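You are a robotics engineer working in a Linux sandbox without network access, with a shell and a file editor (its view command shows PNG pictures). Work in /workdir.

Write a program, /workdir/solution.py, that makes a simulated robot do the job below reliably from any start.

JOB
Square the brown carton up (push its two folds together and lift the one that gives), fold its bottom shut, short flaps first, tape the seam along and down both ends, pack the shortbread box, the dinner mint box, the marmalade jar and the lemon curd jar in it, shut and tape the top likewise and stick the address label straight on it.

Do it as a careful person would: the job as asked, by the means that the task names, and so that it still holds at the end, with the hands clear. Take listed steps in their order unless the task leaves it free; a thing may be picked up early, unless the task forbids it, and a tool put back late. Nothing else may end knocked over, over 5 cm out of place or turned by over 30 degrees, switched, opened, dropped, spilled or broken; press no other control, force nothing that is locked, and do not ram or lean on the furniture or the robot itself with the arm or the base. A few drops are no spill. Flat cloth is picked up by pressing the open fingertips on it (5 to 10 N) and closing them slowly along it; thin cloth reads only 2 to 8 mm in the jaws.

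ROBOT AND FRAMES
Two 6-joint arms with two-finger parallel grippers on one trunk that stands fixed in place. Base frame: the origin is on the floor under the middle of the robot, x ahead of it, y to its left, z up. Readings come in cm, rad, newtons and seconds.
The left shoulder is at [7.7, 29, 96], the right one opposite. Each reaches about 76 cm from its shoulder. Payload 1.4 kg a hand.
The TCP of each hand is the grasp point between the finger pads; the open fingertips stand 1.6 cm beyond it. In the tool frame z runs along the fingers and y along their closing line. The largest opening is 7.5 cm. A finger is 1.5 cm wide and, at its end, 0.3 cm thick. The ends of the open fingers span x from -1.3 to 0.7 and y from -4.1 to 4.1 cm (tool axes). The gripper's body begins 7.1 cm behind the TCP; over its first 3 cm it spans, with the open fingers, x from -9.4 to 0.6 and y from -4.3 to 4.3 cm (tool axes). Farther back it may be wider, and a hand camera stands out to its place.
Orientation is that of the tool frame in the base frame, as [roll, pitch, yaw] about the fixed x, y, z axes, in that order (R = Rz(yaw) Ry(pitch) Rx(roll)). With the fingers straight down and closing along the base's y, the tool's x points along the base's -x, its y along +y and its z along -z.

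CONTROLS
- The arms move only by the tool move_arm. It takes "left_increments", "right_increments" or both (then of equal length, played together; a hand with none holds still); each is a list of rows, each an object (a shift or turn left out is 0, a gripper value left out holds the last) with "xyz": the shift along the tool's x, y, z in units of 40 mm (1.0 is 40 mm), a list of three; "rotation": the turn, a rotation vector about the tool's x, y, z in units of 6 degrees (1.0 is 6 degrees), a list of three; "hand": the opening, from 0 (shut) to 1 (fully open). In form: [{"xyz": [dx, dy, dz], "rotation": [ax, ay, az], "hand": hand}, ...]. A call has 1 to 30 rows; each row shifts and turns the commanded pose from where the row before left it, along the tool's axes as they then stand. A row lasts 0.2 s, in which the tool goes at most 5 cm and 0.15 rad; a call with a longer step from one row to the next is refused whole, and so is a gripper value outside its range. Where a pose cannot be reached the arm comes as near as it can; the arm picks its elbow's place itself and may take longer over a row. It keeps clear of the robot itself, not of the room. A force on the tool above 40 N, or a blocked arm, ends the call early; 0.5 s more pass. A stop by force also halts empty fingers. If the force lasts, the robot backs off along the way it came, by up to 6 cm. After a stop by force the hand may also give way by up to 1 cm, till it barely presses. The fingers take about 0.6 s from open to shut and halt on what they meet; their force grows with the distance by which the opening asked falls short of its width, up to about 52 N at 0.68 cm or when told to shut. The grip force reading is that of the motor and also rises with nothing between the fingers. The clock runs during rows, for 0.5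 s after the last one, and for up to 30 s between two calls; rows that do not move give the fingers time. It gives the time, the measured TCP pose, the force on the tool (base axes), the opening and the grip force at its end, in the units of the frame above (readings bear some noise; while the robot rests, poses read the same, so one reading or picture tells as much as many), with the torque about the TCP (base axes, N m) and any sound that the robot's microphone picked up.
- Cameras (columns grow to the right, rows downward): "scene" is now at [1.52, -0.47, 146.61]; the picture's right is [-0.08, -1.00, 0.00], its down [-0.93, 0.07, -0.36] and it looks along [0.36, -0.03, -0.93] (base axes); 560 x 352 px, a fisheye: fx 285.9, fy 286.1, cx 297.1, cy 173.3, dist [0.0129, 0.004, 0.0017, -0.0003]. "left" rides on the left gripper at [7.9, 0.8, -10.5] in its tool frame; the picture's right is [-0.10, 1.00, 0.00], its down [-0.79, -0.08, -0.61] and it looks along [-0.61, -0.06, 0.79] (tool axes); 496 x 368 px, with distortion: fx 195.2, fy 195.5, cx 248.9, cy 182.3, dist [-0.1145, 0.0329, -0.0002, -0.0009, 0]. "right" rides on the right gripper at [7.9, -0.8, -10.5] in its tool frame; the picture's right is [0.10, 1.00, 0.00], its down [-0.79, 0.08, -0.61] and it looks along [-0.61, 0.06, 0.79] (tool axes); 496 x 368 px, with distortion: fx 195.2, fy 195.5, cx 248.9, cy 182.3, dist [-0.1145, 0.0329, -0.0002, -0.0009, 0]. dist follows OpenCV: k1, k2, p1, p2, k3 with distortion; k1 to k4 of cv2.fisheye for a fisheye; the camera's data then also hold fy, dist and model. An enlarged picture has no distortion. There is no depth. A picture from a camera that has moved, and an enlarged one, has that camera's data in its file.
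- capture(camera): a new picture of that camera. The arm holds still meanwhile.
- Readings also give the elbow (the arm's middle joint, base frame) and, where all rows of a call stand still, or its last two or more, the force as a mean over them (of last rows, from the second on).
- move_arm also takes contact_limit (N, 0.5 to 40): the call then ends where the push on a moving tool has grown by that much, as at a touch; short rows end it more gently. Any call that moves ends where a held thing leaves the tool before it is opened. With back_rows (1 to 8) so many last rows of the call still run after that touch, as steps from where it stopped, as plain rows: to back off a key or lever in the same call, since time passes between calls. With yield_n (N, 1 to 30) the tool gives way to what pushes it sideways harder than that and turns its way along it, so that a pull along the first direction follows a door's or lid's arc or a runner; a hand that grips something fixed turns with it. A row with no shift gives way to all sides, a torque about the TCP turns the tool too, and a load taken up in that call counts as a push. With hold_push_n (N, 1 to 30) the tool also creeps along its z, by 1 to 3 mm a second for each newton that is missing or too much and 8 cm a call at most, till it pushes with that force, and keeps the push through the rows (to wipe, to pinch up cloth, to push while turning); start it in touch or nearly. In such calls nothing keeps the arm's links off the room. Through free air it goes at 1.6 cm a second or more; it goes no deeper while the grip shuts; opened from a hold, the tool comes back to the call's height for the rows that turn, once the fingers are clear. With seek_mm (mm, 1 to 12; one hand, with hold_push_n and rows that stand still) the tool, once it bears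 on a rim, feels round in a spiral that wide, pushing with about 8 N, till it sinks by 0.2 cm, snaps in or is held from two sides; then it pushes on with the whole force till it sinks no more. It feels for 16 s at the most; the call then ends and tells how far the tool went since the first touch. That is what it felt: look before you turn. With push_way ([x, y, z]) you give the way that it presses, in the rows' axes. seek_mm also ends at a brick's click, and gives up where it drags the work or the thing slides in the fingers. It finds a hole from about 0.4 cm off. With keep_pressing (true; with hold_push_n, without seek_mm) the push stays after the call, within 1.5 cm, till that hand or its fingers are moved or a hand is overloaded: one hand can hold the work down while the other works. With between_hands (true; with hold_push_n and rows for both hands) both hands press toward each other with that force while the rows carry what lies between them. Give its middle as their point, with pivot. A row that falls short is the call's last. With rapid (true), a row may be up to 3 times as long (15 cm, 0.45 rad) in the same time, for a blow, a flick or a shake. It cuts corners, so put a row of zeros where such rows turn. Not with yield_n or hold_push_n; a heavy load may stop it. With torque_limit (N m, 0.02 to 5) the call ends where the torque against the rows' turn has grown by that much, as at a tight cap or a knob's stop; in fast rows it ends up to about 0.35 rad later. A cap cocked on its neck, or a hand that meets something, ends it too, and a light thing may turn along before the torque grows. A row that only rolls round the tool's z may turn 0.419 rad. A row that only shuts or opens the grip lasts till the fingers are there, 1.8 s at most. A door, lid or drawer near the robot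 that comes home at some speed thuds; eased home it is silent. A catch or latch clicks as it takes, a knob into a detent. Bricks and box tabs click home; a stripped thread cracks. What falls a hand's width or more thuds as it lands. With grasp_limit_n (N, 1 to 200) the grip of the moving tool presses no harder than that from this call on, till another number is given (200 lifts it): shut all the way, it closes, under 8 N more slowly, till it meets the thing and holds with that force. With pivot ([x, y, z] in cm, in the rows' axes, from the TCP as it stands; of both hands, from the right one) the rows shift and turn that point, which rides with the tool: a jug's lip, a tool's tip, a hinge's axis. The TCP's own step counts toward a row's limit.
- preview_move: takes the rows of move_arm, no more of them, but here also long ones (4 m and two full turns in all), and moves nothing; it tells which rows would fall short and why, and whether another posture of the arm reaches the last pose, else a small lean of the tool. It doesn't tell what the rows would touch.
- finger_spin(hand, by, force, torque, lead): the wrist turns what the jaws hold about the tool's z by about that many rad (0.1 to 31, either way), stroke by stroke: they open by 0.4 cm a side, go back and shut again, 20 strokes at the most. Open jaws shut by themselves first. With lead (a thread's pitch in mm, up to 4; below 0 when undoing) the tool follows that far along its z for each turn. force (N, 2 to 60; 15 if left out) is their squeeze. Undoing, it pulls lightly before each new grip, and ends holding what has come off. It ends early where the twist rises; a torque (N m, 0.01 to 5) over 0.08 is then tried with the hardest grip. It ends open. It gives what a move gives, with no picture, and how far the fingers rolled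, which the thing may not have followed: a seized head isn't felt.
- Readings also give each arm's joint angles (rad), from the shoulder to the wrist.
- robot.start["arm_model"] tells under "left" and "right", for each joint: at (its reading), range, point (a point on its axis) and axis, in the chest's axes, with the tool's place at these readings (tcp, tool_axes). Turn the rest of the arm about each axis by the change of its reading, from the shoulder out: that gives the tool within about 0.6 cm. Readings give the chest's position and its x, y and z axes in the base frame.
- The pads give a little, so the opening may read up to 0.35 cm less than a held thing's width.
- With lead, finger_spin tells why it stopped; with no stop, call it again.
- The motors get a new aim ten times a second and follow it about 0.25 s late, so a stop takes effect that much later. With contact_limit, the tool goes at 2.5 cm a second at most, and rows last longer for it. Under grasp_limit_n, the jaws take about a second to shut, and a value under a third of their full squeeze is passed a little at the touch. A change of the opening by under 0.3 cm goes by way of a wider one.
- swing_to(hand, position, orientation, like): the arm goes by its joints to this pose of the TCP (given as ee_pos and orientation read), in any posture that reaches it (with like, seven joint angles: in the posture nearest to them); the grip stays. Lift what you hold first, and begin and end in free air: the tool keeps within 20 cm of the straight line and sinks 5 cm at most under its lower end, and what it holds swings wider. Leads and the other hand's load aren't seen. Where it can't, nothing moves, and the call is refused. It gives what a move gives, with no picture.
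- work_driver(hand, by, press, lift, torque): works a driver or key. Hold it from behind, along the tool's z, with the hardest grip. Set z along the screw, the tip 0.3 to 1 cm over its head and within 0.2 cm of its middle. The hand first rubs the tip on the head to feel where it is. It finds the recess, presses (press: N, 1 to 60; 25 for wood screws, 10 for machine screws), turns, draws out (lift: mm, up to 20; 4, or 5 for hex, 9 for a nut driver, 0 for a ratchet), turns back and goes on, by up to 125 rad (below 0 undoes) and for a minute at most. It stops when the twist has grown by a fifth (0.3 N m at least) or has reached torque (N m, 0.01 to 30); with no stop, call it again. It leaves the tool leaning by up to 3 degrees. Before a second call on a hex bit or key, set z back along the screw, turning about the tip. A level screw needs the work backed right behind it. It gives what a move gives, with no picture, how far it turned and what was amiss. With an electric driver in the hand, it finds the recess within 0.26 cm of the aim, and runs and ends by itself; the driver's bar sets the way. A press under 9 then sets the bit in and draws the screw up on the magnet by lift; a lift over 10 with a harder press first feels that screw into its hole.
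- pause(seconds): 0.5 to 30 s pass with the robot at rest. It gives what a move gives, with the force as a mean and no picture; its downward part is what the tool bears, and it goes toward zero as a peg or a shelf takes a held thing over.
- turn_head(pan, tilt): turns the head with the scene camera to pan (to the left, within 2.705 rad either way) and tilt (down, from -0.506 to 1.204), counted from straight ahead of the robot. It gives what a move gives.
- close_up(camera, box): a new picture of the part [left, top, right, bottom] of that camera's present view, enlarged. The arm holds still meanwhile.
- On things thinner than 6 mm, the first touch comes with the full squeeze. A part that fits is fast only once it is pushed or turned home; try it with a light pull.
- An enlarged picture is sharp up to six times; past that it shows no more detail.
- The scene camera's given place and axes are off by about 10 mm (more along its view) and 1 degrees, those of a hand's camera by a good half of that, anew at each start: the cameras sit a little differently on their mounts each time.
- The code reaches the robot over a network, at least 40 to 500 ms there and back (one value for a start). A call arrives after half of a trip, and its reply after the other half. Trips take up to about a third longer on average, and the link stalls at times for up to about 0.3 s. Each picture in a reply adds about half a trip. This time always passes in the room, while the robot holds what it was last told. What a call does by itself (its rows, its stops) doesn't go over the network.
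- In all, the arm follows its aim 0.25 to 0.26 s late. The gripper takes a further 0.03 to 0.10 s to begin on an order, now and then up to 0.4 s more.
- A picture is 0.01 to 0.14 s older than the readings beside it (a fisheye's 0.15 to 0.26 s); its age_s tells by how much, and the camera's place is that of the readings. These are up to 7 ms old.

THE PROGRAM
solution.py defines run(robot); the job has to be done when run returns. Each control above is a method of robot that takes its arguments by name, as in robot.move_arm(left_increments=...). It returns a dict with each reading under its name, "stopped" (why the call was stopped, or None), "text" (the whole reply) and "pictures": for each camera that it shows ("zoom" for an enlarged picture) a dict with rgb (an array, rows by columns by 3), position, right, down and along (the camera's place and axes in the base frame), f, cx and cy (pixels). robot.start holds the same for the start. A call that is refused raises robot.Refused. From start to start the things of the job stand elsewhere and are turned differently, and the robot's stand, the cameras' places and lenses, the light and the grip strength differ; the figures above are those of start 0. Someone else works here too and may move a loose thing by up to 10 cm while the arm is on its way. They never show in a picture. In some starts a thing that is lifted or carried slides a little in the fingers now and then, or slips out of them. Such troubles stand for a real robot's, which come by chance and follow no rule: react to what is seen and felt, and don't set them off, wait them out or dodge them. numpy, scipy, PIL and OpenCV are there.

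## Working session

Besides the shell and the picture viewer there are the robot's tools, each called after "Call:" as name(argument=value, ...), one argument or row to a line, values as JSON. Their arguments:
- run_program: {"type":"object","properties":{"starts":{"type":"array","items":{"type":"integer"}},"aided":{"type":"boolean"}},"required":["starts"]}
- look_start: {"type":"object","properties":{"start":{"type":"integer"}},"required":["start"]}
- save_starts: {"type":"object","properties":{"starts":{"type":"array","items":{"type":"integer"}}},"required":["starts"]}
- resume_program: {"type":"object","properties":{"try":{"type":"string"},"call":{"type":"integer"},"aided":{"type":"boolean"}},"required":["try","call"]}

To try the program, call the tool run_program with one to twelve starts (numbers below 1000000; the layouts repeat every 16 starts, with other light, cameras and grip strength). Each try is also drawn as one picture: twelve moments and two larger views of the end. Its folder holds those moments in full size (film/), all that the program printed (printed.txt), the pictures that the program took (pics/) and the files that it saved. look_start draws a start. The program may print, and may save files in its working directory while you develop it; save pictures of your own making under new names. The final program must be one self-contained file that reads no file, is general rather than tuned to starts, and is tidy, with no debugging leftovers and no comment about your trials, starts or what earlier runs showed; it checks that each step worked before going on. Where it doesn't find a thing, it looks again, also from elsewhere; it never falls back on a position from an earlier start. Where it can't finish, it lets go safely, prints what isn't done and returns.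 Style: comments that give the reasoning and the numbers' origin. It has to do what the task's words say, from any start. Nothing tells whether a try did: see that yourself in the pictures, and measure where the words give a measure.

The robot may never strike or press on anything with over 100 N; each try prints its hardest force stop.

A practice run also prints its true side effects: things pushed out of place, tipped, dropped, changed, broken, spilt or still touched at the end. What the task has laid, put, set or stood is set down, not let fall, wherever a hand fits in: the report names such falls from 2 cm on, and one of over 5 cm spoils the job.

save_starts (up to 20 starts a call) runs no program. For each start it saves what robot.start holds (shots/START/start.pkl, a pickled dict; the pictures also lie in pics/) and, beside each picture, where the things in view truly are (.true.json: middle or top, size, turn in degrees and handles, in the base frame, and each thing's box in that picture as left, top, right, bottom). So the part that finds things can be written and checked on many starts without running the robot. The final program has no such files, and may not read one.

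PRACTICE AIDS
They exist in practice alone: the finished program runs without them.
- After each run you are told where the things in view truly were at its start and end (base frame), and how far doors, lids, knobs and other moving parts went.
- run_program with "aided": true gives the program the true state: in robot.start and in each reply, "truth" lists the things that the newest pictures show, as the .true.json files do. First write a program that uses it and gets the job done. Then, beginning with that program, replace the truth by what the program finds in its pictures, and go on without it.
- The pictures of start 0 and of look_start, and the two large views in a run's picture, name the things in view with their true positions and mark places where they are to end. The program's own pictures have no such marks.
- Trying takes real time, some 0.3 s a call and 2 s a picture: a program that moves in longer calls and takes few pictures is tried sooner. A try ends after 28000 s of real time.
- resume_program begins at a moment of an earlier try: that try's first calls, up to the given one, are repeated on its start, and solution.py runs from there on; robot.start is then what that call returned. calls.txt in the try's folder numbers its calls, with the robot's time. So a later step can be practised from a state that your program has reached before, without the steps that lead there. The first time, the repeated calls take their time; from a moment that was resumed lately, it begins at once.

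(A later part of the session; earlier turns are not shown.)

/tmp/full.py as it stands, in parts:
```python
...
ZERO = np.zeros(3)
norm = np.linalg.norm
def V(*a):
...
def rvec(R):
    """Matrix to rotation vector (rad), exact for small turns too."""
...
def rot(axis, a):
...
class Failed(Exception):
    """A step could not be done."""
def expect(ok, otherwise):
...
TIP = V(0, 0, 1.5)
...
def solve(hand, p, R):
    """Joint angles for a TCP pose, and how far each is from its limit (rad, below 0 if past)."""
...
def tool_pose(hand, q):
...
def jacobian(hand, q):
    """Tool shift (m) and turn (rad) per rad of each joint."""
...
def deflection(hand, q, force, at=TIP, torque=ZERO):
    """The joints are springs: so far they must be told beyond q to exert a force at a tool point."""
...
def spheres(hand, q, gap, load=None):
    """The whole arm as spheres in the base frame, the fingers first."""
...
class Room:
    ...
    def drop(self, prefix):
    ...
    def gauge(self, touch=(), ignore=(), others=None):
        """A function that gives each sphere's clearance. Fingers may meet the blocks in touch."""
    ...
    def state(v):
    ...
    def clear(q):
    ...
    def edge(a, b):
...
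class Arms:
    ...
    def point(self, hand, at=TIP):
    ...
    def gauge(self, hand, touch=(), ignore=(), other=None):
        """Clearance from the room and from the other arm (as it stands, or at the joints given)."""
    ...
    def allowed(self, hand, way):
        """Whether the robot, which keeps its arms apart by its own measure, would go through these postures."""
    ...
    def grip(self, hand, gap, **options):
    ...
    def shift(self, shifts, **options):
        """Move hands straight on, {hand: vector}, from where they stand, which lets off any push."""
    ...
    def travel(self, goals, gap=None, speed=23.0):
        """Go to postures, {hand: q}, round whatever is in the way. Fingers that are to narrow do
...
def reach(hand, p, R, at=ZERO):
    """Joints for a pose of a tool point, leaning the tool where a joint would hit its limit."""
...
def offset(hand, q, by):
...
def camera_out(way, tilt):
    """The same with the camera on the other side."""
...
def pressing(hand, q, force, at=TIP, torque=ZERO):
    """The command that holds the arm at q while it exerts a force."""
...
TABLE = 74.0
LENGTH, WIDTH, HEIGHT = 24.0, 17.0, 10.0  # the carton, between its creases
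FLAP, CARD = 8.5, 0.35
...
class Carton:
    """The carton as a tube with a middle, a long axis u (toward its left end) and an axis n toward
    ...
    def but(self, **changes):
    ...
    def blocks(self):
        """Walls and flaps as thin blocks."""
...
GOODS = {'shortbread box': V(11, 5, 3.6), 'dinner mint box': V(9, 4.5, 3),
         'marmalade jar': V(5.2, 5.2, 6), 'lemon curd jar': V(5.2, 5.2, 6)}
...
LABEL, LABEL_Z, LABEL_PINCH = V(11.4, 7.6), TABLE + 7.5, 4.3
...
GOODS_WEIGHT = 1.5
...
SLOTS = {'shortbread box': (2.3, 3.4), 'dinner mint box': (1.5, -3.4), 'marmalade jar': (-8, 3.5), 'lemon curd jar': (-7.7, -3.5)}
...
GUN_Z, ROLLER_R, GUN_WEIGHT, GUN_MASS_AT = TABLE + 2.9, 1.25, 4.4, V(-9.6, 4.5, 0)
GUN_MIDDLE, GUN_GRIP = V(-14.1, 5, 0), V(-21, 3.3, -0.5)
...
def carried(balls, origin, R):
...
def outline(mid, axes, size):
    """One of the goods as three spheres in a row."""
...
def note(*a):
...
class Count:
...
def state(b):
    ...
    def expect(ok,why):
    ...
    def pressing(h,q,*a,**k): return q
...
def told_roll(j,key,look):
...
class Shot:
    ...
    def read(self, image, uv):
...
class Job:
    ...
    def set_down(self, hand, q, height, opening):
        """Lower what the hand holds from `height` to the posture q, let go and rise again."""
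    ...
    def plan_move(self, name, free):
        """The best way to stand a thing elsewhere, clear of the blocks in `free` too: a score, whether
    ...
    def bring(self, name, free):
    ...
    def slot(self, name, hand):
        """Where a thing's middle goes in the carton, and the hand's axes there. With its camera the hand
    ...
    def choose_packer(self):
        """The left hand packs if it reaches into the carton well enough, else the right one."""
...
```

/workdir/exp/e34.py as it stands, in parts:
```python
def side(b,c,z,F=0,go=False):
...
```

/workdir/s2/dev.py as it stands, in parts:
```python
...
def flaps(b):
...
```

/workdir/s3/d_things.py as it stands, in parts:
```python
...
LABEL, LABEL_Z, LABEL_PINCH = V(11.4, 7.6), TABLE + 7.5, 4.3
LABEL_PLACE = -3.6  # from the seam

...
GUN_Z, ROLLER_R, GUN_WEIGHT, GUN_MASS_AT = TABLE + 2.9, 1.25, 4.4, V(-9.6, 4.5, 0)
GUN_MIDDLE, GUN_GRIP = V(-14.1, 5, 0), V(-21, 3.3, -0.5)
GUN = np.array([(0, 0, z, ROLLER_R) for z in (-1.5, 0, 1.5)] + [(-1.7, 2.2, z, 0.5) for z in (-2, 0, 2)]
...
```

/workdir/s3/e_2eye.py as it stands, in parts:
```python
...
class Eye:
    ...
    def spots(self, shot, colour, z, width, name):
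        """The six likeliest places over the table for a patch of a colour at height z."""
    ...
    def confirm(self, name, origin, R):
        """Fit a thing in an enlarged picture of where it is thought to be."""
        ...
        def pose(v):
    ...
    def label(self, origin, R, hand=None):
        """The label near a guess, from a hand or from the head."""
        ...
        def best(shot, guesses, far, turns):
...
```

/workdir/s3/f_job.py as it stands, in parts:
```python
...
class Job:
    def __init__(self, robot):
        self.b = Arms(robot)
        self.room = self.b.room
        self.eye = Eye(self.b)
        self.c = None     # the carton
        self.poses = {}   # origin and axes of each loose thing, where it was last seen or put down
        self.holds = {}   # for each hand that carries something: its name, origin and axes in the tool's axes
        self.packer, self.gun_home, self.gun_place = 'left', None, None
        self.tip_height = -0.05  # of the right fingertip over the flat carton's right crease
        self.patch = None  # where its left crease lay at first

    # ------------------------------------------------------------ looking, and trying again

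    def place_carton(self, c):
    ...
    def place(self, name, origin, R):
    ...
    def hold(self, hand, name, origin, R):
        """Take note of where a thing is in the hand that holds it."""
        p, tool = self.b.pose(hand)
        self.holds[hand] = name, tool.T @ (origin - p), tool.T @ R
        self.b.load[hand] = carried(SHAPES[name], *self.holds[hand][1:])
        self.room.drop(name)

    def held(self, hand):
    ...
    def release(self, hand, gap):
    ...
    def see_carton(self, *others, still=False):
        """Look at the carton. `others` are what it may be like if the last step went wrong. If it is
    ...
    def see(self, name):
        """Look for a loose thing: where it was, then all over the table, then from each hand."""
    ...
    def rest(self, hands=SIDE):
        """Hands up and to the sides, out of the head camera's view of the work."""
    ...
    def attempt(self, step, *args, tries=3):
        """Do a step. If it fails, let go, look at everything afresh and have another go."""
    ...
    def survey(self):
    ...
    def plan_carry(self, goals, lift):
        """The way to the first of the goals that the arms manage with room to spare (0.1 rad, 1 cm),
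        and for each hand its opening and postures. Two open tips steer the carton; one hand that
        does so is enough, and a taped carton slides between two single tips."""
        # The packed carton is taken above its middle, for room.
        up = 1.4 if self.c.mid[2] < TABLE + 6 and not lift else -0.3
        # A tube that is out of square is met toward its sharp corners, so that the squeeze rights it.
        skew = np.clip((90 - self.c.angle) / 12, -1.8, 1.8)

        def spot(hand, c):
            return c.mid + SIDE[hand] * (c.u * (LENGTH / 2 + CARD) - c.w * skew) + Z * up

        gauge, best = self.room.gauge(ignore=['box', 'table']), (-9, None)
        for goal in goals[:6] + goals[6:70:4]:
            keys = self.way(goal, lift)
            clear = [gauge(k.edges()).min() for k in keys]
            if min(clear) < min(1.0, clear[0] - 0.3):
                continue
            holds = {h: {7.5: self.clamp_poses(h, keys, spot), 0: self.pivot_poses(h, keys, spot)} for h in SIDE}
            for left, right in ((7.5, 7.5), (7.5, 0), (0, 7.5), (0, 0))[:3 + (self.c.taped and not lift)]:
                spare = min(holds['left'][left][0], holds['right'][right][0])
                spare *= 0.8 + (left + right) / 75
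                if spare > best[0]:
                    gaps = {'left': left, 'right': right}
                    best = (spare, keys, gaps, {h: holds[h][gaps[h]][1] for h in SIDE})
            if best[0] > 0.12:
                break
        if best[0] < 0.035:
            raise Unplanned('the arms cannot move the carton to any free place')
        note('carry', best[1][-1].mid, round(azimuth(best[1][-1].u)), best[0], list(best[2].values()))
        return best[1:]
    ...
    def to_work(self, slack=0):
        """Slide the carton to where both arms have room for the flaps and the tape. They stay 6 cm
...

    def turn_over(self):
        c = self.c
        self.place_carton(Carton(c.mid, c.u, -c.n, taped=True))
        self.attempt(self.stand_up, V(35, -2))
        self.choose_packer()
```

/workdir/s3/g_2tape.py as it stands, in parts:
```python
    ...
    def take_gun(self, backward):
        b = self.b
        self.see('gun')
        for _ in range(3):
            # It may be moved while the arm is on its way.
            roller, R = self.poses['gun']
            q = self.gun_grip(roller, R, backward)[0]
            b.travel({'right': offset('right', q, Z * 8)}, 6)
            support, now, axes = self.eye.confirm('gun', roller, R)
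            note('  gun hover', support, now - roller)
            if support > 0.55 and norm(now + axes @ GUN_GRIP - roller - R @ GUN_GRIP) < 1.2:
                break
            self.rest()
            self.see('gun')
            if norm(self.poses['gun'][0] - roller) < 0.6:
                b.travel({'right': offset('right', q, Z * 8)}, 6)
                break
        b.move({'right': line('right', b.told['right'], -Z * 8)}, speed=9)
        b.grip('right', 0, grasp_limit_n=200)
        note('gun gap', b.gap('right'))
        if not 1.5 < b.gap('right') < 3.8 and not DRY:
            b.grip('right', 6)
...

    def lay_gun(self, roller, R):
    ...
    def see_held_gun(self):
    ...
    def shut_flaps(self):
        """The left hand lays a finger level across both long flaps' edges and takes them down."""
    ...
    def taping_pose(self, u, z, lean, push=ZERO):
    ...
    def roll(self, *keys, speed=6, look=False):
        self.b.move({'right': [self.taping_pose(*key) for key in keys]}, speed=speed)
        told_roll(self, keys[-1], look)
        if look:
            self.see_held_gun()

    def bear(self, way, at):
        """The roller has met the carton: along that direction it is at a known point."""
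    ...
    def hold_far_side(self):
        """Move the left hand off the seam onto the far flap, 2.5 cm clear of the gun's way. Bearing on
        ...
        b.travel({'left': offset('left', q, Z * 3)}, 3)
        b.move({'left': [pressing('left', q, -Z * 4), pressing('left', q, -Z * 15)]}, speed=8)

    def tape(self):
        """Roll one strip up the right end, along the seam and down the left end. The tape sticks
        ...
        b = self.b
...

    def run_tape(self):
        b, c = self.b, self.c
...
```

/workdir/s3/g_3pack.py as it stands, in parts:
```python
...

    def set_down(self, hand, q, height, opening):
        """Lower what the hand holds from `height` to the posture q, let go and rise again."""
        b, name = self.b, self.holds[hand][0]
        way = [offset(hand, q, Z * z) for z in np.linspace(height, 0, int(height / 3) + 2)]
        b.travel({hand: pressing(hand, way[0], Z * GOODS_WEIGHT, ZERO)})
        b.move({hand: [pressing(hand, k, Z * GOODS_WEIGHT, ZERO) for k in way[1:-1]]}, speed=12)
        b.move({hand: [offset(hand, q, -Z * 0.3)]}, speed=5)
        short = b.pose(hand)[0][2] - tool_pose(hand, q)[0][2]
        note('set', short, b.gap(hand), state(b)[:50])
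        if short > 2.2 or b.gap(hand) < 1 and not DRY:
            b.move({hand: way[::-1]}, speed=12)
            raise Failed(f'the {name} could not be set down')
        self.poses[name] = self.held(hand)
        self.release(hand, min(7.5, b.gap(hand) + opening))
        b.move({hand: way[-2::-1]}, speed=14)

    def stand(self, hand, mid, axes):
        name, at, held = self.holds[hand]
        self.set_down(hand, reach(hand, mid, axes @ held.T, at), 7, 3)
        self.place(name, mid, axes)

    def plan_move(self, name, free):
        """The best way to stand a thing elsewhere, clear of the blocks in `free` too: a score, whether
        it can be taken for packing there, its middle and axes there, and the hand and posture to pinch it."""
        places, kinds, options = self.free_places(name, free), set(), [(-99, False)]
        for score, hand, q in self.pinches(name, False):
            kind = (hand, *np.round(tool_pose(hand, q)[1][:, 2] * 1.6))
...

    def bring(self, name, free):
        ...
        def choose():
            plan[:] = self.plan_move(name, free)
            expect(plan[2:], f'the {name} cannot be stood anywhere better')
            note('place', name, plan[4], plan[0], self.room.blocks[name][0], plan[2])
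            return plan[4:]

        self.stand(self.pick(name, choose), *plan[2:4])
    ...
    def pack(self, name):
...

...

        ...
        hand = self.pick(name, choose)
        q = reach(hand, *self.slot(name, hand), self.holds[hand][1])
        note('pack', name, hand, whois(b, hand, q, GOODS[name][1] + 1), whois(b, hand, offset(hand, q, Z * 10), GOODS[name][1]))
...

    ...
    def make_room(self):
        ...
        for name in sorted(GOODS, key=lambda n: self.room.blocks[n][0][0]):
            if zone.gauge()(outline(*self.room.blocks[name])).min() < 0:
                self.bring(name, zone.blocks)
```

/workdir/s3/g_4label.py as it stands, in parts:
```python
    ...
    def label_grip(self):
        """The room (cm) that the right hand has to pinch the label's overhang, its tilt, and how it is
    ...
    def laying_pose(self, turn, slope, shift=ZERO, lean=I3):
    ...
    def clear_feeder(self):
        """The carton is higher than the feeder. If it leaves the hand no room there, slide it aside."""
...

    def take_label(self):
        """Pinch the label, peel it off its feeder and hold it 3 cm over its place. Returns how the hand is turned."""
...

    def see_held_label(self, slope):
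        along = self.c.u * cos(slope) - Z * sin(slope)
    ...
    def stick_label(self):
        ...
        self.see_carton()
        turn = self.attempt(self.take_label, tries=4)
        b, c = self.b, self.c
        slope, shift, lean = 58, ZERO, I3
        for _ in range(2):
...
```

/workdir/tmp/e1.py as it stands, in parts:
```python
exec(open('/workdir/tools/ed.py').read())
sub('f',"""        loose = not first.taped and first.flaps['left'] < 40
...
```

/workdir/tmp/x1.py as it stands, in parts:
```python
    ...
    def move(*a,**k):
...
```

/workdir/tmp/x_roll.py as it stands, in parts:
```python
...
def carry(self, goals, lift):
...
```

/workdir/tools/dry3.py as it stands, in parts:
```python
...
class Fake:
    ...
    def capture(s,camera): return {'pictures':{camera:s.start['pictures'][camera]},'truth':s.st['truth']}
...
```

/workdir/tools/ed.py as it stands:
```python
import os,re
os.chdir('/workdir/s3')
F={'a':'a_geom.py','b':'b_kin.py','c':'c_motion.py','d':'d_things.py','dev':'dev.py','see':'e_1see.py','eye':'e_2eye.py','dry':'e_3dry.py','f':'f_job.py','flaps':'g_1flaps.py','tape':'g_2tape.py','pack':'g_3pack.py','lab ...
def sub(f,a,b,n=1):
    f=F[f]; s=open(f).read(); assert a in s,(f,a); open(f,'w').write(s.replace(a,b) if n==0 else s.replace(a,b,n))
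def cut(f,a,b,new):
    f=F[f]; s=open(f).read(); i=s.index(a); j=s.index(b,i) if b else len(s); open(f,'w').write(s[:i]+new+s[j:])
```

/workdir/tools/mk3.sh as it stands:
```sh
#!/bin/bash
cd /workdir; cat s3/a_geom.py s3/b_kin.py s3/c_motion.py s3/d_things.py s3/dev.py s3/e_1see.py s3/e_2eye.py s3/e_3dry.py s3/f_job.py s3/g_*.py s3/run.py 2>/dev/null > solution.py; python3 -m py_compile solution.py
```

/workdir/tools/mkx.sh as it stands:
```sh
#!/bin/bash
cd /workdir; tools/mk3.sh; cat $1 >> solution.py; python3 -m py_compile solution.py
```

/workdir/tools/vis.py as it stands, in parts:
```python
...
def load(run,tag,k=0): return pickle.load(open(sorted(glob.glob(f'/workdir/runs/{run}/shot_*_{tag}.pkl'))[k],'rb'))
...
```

```bash
cd /workdir; cat > tmp/ed1.py <<'E'
exec(open('/workdir/tools/ed.py').read())
# ---- roll: room round the swinging tube, and a grip that turns with it
sub('f',"""        # The packed carton is taken above its middle, for room.
        up = 1.4 if self.c.mid[2] < TABLE + 6 and not lift else -0.3
""","""        # The packed carton is taken above its middle, for room. The tips land 0.3 cm low.
        up = self.c.axes.T @ Z * (0.3 if lift else 1.4 if self.c.mid[2] < TABLE + 6 else -0.3)
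""")
sub('f',"- c.w * skew) + Z * up","- c.w * skew) + c.axes @ up")
sub('f',"""            if min(clear) < min(1.0, clear[0] - 0.3):
                continue
""","""            # Once it is half rolled, a carton may be 2 cm from where it should be between the tips.
            free = min(clear[len(keys) // 2:]) / 24 if lift else 1
            if min(clear) < min(1.0, clear[0] - 0.3) or free < best[0]:
                continue
""")
sub('f',"""                spare *= 0.8 + (left + right) / 75
""","""                spare = min(free, spare * (0.8 + (left + right) / 75))
""")
# ---- slide nearer for packing
sub('f',"""        self.attempt(self.stand_up, V(35, -2))
""","""        self.attempt(self.stand_up, V(35, -2))
        # Beyond 45 cm the packing arm is near its full stretch, where the hand is over 1 cm off.
        if self.c.mid[0] > 45:
            nearer = [k for k in self.spots(self.c, V(38, -10), lambda place: 85) if k.mid[0] < 45]
            with suppress(Unplanned):
                self.attempt(self.carry, nearer, 0)
""")
# ---- taping
sub('tape',"""        told_roll(self, keys[-1], look)
""","""        self.sounds += str(self.b.last.get('heard'))
        told_roll(self, keys[-1], look)
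""")
sub('f',"""        self.patch = None  # where its left crease lay at first
""","""        self.patch = None  # where its left crease lay at first
        self.sounds = ''  # what was heard since the roller was set on
        self.label_turn = None  # how the right hand is turned, once it has pinched the label
""")
sub('tape',"""        b.move({'left': [pressing('left', q, -Z * 4), pressing('left', q, -Z * 15)]}, speed=8)
""","""        # An arm that stays 12 cm behind its command counts as blocked.
        force = min(15, 0.103 / norm(jacobian('left', q)[:3] @ deflection('left', q, Z)))
        b.move({'left': [pressing('left', q, -Z * 4), pressing('left', q, -Z * force)]}, speed=8)
""")
cut('tape',"    def run_tape(self):",None,'''    def tape_right_end(self):
        """Up the right end and along the first third of the seam. Returns whether the tape stuck to the end."""
        u = self.c.u
        self.sounds = ''
        self.roll((-17, -1, 110), (-16.5, -5, 110), look=True)
        self.roll((-15, -5, 110), look=True)
        # At the roller the arm gives 1 to 1.5 cm for each newton, so the push is only raised once
        # it is in touch, and is let off before each edge.
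        self.roll((-ON_END, -5, 110, u * 2))
        self.bear(u, self.c.at(-ON_END))
        self.roll((-ON_END, -5, 110, u * 5.5), (-ON_END, -3, 108, u * 5.5 + Z), (-ON_END, -1.2, 103, u * 5.5 + Z))
        stuck = 'rip' in self.sounds
        self.roll((-ON_END - 0.2, -0.8, 103), (-ON_END, ON_TOP + 0.3, 90), (-10.6, ON_TOP + 0.6, 78), look=True)
        self.roll((-10.4, ON_TOP, 78, -Z * 2))
        self.bear(Z, self.c.at(z=ON_TOP))
        self.roll((-10.4, ON_TOP, 78, -Z * 6.5), (-8, ON_TOP, 78, u - Z * 8), (-3, ON_TOP, 80, u - Z * 8), look=True)
        return stuck

    def tape_left_end(self):
        """The rest of the seam, down the left end, and off. Returns whether the strip stayed whole up to that end."""
        b, u = self.b, self.c.u
        # Down the end the handle is kept low, so that the blade stays off the card, but it has to
        # pass over the left elbow.
        for low in range(43, 58, 3):
            over = [(11, ON_TOP + 0.3, 64), (ON_END, ON_TOP + 0.3, low + 10), (ON_END + 0.4, -0.9, low)]
            down = [(ON_END, -1, low, -u * 5.5), (ON_END, -4.2, low, -u * 5.5 - Z)]
            if b.allowed('right', [self.taping_pose(k[0] + 0.5, *k[1:]) for k in over + down]):
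                break
        self.roll((3, ON_TOP, 78, u - Z * 8))
        self.roll((8, ON_TOP, 72, u - Z * 7), (10.8, ON_TOP, 66, -Z * 6))
        self.roll(*over, look=True)
        for further in (0.7, 1.5):
            # A roller that is still up on the edge would be pushed back along the top.
            if self.held('right')[0][2] > self.c.at(z=0.4)[2]:
                self.roll((ON_END + further, 1, low), (ON_END + further, -0.9, low), look=True)
        self.roll((ON_END, -1, low, -u * 2))
        self.bear(u, self.c.at(ON_END))
        whole = 'snap' not in self.sounds
        self.roll(*down)
        for lean in range(low + 7, 90, 7):
            self.roll((ON_END, -4.2, lean, -u * 5))
            if 'snap' in str(b.last.get('heard')):
                break
        else:
            expect(False, 'the tape was not cut')
        self.roll((ON_END + 1.5, -4, lean), (ON_END + 3, -2, 70), (ON_END + 3, 7, 85), speed=12)
        return whole

    def tape(self):
        """Roll one strip up the right end, along the seam and down the left end. The tape sticks
        where the roller presses with over 3 N, and the blade cuts it where it meets the card."""
        b = self.b
        self.to_work(3)
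        self.rest()
        self.take_gun(True)
        b.travel({'right': self.taping_pose(-19, 2, 110)})
        self.see_held_gun()
        self.shut_flaps()
        self.see_carton(still=True)
        stuck = self.tape_right_end()
        self.hold_far_side()
        whole = self.tape_left_end()
        b.travel({'right': self.taping_pose(-19, 8, 100)})
        b.shift({'left': Z * 5})
        self.rest(['left'])
        self.lay_gun(*self.gun_place)
        seam, end = self.eye.tape(self.see_carton(self.c.but(far=45, near=45)))
        note('tape', seam, end, stuck, whole)
        expect(min(self.c.flaps.values()) > 80, 'the flaps did not stay shut')
        expect(seam > 0.7 and whole, 'one strip does not cover the seam')
        expect(stuck and end > 0.5, 'the tape does not go down both ends')
''')
cut('tape',"    def tape(self):","    def tape_right_end","")
sub('d',"GUN_MIDDLE, GUN_GRIP =","ON_END, ON_TOP = LENGTH / 2 + CARD + ROLLER_R, 0.4 + ROLLER_R  # the roller's axis as it bears on the carton\nGUN_MIDDLE, GUN_GRIP =")
# ---- goods
cut('pack',"    def set_down(","    def plan_move",'''    def set_down(self, hand, q, height, opening):
        """Lower what the hand holds from `height` to the posture q, let go and rise again. If it
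        is held up on the way down it is raised again instead, and the answer is False."""
        b, name = self.b, self.holds[hand][0]
        way = [offset(hand, q, Z * z) for z in np.linspace(height, 0, int(height / 3) + 2)]
        b.travel({hand: pressing(hand, way[0], Z * GOODS_WEIGHT, ZERO)})
        b.move({hand: [pressing(hand, k, Z * GOODS_WEIGHT, ZERO) for k in way[1:-1]]}, speed=12)
        b.move({hand: [offset(hand, q, -Z * 0.3)]}, speed=5)
        short = b.pose(hand)[0][2] - tool_pose(hand, q)[0][2]
        note('set', short, b.gap(hand), state(b)[:50])
        lost = b.gap(hand) < 1 and not DRY
        if short > 2.2 or lost:
            b.move({hand: way[::-1]}, speed=12)
            expect(not lost, f'the {name} has left the hand')
            return False
        self.poses[name] = self.held(hand)
        self.release(hand, min(7.5, b.gap(hand) + opening))
        b.move({hand: way[-2::-1]}, speed=14)
        return True

    def stand(self, hand, mid, axes):
        name, at, held = self.holds[hand]
        expect(self.set_down(hand, reach(hand, mid, axes @ held.T, at), 7, 3), f'the {name} could not be set down')
        self.place(name, mid, axes)

''')
sub('pack',"""            plan[:] = self.plan_move(name, free)
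""","""            plan[:] = self.plan_move(name, free)
            if not plan[2:]:
                # Any other place will do as a way station, from which the other hand can go on.
                plan[:] = self.plan_move(name, {'here': self.room.blocks[name]})
""")
cut('pack',"        q = reach(hand, *self.slot(name, hand), self.holds[hand][1])","        self.room.drop(name)\n        told_packed",'''        slot, R = self.slot(name, hand)
        # The hand has about 1 cm of room to either side. If it jams, it was that much off.
        for inward in (0, 0.8, -0.6, 1.4):
            q = reach(hand, slot - self.c.w * np.sign(SLOTS[name][1]) * inward, R, self.holds[hand][1])
            note('pack', name, hand, inward)
            if self.set_down(hand, q, 20.5, 1.2):
                break
        else:
            raise Failed(f'the {name} does not go into its place')
''')
sub('pack',"""            if zone.gauge()(outline(*self.room.blocks[name])).min() < 0:
                self.bring(name, zone.blocks)""","""            for _ in range(3):
                if zone.gauge()(outline(*self.room.blocks[name])).min() < 0:
                    self.bring(name, zone.blocks)""")
# ---- label
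cut('label',"    def take_label(self):","    def see_held_label",'''    def peel_label(self):
        """Pinch the label's overhang and lift it off its feeder."""
        b = self.b
        self.clear_feeder()
        spare, tilt, turn = self.label_grip()
        note('label grip', spare, tilt, np.degrees(rvec(turn)))
        mid, axes = self.poses['label']
        way = axes[:, 0]
        R = camera_out(way, tilt) @ turn
        q = reach('right', mid - way * LABEL_PINCH, R, TIP)
        b.travel({'right': offset('right', q, -R[:, 2] * 4)}, 4.5)
        support, seen, _ = self.eye.label(mid, axes, 'right')
        lag = tool_pose('right', b.told['right'])[0] - b.pose('right')[0]
        note('label below', support, seen - mid, lag)
        expect(support > 0.4 and norm(seen - mid) < 3.5, 'the label is not before the fingers')
        # Tips that are too high only bend the label up; too low, the upper one meets the feeder.
        q = offset('right', q, seen - mid + lag + way * LABEL_AIM[0] + Z * LABEL_AIM[1])
        b.move({'right': [offset('right', q, -R[:, 2] * k) for k in (4, 2, 0)]}, speed=5)
        self.label_turn = turn
        for gap in (1.5, 0, 0):
            with suppress(Stopped):
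                b.grip('right', gap, grasp_limit_n=200)
        b.move({'right': [offset('right', q, Z * z - way * z / 3) for z in (2, 5, 9, 13)]}, speed=8)

    def take_label(self):
        """Hold the label 3 cm over its place. If it is gone from the feeder, an earlier pinch has got it."""
        b = self.b
        if self.label_turn is None or self.eye.confirm('label', *self.poses['label'])[0] > 0.55:
            self.see('label')
            self.peel_label()
        b.load['right'] = carried(np.array([(0, 0, z, 3.5) for z in (4, 9)]), ZERO, self.label_turn.T @ rot(Z, 90))
        try:
            b.travel({'right': reach('right', *self.laying_pose(self.label_turn, 58, Z * 3))})
        finally:
            b.load['right'] = None
        expect(self.see_held_label(58)[0] > 0.4, 'the label is not in the hand')

''')
sub('label',"""        turn = self.attempt(self.take_label, tries=4)
        b, c = self.b, self.c
""","""        self.attempt(self.take_label, tries=4)
        b, c, turn = self.b, self.c, self.label_turn
""")
sub('d',"LABEL_PLACE = -3.6","LABEL_AIM = [0.4, 0.4]\nLABEL_PLACE = -3.6")
E
python3 tmp/ed1.py; tools/mk3.sh; grep -n "def confirm" -A24 s3/e_2eye.py; grep -n "def label" -A16 s3/e_2eye.py; cat tools/dryall.sh tools/dry3.py
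```

```text
144:    def confirm(self, name, origin, R):
145-        """Fit a thing in an enlarged picture of where it is thought to be."""
146-        middle = np.vstack([p for _, p in placed(LOOKS[name][0], origin, R)]).mean(0)
147-        return self.settle(self.close_up(middle, 42 if name == 'gun' else 30), name, origin, R, 2, [-8, 0, 8])
148-
149-    def below(self, name, origin, R, hand):
150-        """The same from a hand that hovers over it."""
151-        return self.settle(self.from_hand(hand), name, origin, R, 2.5, [-10, 0, 10], 1.0)
152-
153-    def loose(self, shot, pieces, origin, R, pivot, spread, *but):
154-        """Fit a thing that may be shifted any way from a guess, and turned about a point."""
155-        def pose(v):
156-            return pivot + v[:3] + rmat(v[3:]) @ (origin - pivot), rmat(v[3:]) @ R
157-
158-        v, support, length = fit(shot, lambda v: placed(pieces, *pose(v)), np.repeat(spread, 3), self.cover(shot, *but),
159-                                 (3, 2.2, 1.5, 1, 0.7, 0.5, 0.4))
160-        return (support * min(1, length / (14 * len(pieces))), *pose(v))
161-
162-    def held_gun(self, roller, R):
163-        """The fingers are within a centimetre and 5 degrees of where they read, which settles what
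164-        the picture leaves open."""
165-        shot = self.close_up(roller + R @ GUN_MIDDLE, 44)
166-        # Seen at a slant, the roll's face is as pale as card.
167-        carton = shot.silhouette(corners(mid, axes, size + 1) for k, (mid, axes, size) in self.room.blocks.items()
168-                                 if k.startswith('box'))
172:    def label(self, origin, R, hand=None):
173-        """The label near a guess, from a hand or from the head."""
174-        shot = self.from_hand(hand) if hand else self.close_up(origin, 32)
175-        return self.loose(shot, LOOKS['label'][0], origin, R, origin, (1.2, 0.15), 'label', 'box')
176-
177-    def tape(self, c):
178-        """The share of the seam, and of the top of the left end, that has the tape's colour."""
179-        shot = self.close_up(c.at(), 44)
180-        return [shot.share('roll', np.array([c.at(u, w, z) for u, z in run for w in (-1, 1)]))
181-                for run in ([(u, 0.7) for u in range(-11, 12)], [(LENGTH / 2 + CARD, -z) for z in (0.5, 1, 1.5, 2)])]
182-
183-    def flat_carton(self):
184-        """It lies with its creases roughly along x, so a search from there finds it."""
185-        return self.carton([Carton(next(self.spots(self.overview(), 'card', TABLE + 1, 27, 'box')), Y, -X, 2.0)])
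186-
187-    def fit_carton(self, shot, c, far, turns):
188-        hides = self.cover(shot, 'box', *GOODS)
#!/bin/bash
# dryall.sh layouts... : compact dry-run summary
cd /workdir
one(){ n=$1; mkdir -p tmp/d$n; r=$(DRYDIR=/workdir/tmp/d$n timeout 400 python3 tools/dry3.py $n 2>&1 | tail -1); 
(echo "#$n $r"; grep -a "${G:-carry\|far side\|stand \|^work\|packer\|^pack\|place}" tmp/d$n/log.txt | sed 's/np.float64//g;s/  */ /g;s/\[ /[/g;s/\. / /g;s/\.\]/]/g' | cut -c1-${W:-150}) > tmp/d$n/sum.txt; }
export -f one; printf "%s\n" "$@" | xargs -P2 -I{} bash -c 'one {}'; for n in "$@"; do cat tmp/d$n/sum.txt; done
# dry run: perfect arm, no world; only checks reach and syntax
import sys,pickle,importlib.util,numpy as np,os
os.environ["DRY"]="1"; os.chdir(os.environ.get('DRYDIR','/workdir/tmp'))
sp=importlib.util.spec_from_file_location('sol','/workdir/solution.py'); S=importlib.util.module_from_spec(sp); sp.loader.exec_module(S)
from scipy.spatial.transform import Rotation as Ro
_rpy=lambda o: Ro.from_euler('xyz',o).as_matrix()
class Fake:
    class Refused(Exception): pass
    def __init__(s,n):
        s.start=pickle.load(open(f'/workdir/shots/{n}/start.pkl','rb')); s.st=dict(s.start); s.t=0; s.calls=0
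        import json
        s.st['truth']=s.start['truth']=json.load(open(f'/workdir/shots/{n}/pics/000_scene.true.json'))['things']
    def rep(s): s.calls+=1; s.st['time']=round(s.t,1); s.st['text']=''; s.st['stopped']=None; return dict(s.st)
    def move_arm(s,**k):
        for h in('left','right'):
            p=np.array(s.st[h+'_ee_pos']);R=_rpy(s.st[h+'_orientation'])
            rows=k.get(h+'_increments',[])
            for r in rows:
                assert np.linalg.norm(r.get('xyz',[0]))*4<=5.001 and np.linalg.norm(r.get('rotation',[0]))*np.radians(6)<=.1501
                p=p+R@np.array(r.get('xyz',[0,0,0]))*4; R=R@Ro.from_rotvec(np.array(r.get('rotation',[0,0,0]))*np.radians(6)).as_matrix()
            s.st[h+'_ee_pos']=p.tolist(); s.st[h+'_orientation']=Ro.from_matrix(R).as_euler('xyz').tolist()
            for r in rows:
                if 'hand' in r: s.st[h+'_finger_gap']=r['hand']*7.5
            if rows: n=len(rows); s.st[h+'_joint angles']=np.insert(S.solve(h,p,R)[0],2,0).tolist()
        s.t+=n*.2+.8; return s.rep()
    def swing_to(s,hand,position,orientation,like=None):
        return s.rep()
        s.st[hand+'_ee_pos']=position; s.st[hand+'_orientation']=orientation; assert S.margin(hand,np.array(position),_rpy(orientation))>0; return s.rep()
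    def turn_head(s,**k): return s.rep()
    def preview_move(s,**k): return s.rep()
    def pause(s,**k): return s.rep()
    def capture(s,camera): return {'pictures':{camera:s.start['pictures'][camera]},'truth':s.st['truth']}
    def close_up(s,camera,box): return {'pictures':{'zoom':s.start['pictures'][camera]},'truth':s.st['truth']}
f=Fake(int(sys.argv[1]))
S.run(f); print('dry ok',round(f.t),'s',f.calls,'calls')
```

```bash
cd /workdir; cat > tmp/ed2.py <<'E'
exec(open('/workdir/tools/ed.py').read())
cut('f',"    def turn_over(self):",None,'''    def draw_near(self):
        """Beyond 45 cm the packing arm is near its full stretch, where the hand is over 1 cm off."""
        if self.c.mid[0] > 45:
            with suppress(Unplanned):
                self.carry([k for k in self.spots(self.c, V(38, -10), lambda place: 85) if k.mid[0] < 45], 0)

    def turn_over(self):
        c = self.c
        self.place_carton(Carton(c.mid, c.u, -c.n, taped=True))
        self.attempt(self.stand_up, V(35, -2))
        self.attempt(self.draw_near)
        self.choose_packer()
''')
E
python3 tmp/ed2.py; cat > tmp/x_lab.py <<'E'

def run(robot):
    job=Job(Count(robot)); job.survey(); b=job.b
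    mode=int(abs(robot.start['left_ee_pos'][0])*100)%3
    for n in GOODS:
        pass
    def grip(self):
        mid, way = self.poses['label'][0], self.poses['label'][1][:, 0]
        gauge=self.room.gauge(ignore=['label']); opts=[]
        for tilt,skew in product((48,58,68),(15,0,-15,30)):
            turn=rot(Z,90)@rot(Y,skew); R=camera_out(way,tilt)@turn
            q,sl=solve('right',mid-way*LABEL_PINCH-R@TIP,R)
            if sl.min()>.1 and gauge(spheres('right',q,4.5)).min()>.8: return 2,tilt,turn
        raise Failed('no grip')
    Job.label_grip=grip
    aims={0:[(-1.0,.4),(-.6,.4),(-.2,.4),(.4,.4)],1:[(.4,2.0),(.4,1.5),(.4,1.0),(.4,.4)],2:[(1.0,-.2),(.7,.4),(.4,.4)]}[mode]
    for aim in aims:
        LABEL_AIM[:]=aim
        job.see('label'); job.peel_label()
        b.robot.capture(camera='scene'); t=b.robot.now.get('address label')
        note('RESULT',mode,aim,t and t['centre'][2], t and (V(*t['centre'])-b.point('right')))
        if t is None or t['centre'][2]>83: break
        job.rest()
E
tools/mkx.sh tmp/x_lab.py
```

```text
(no output)
```

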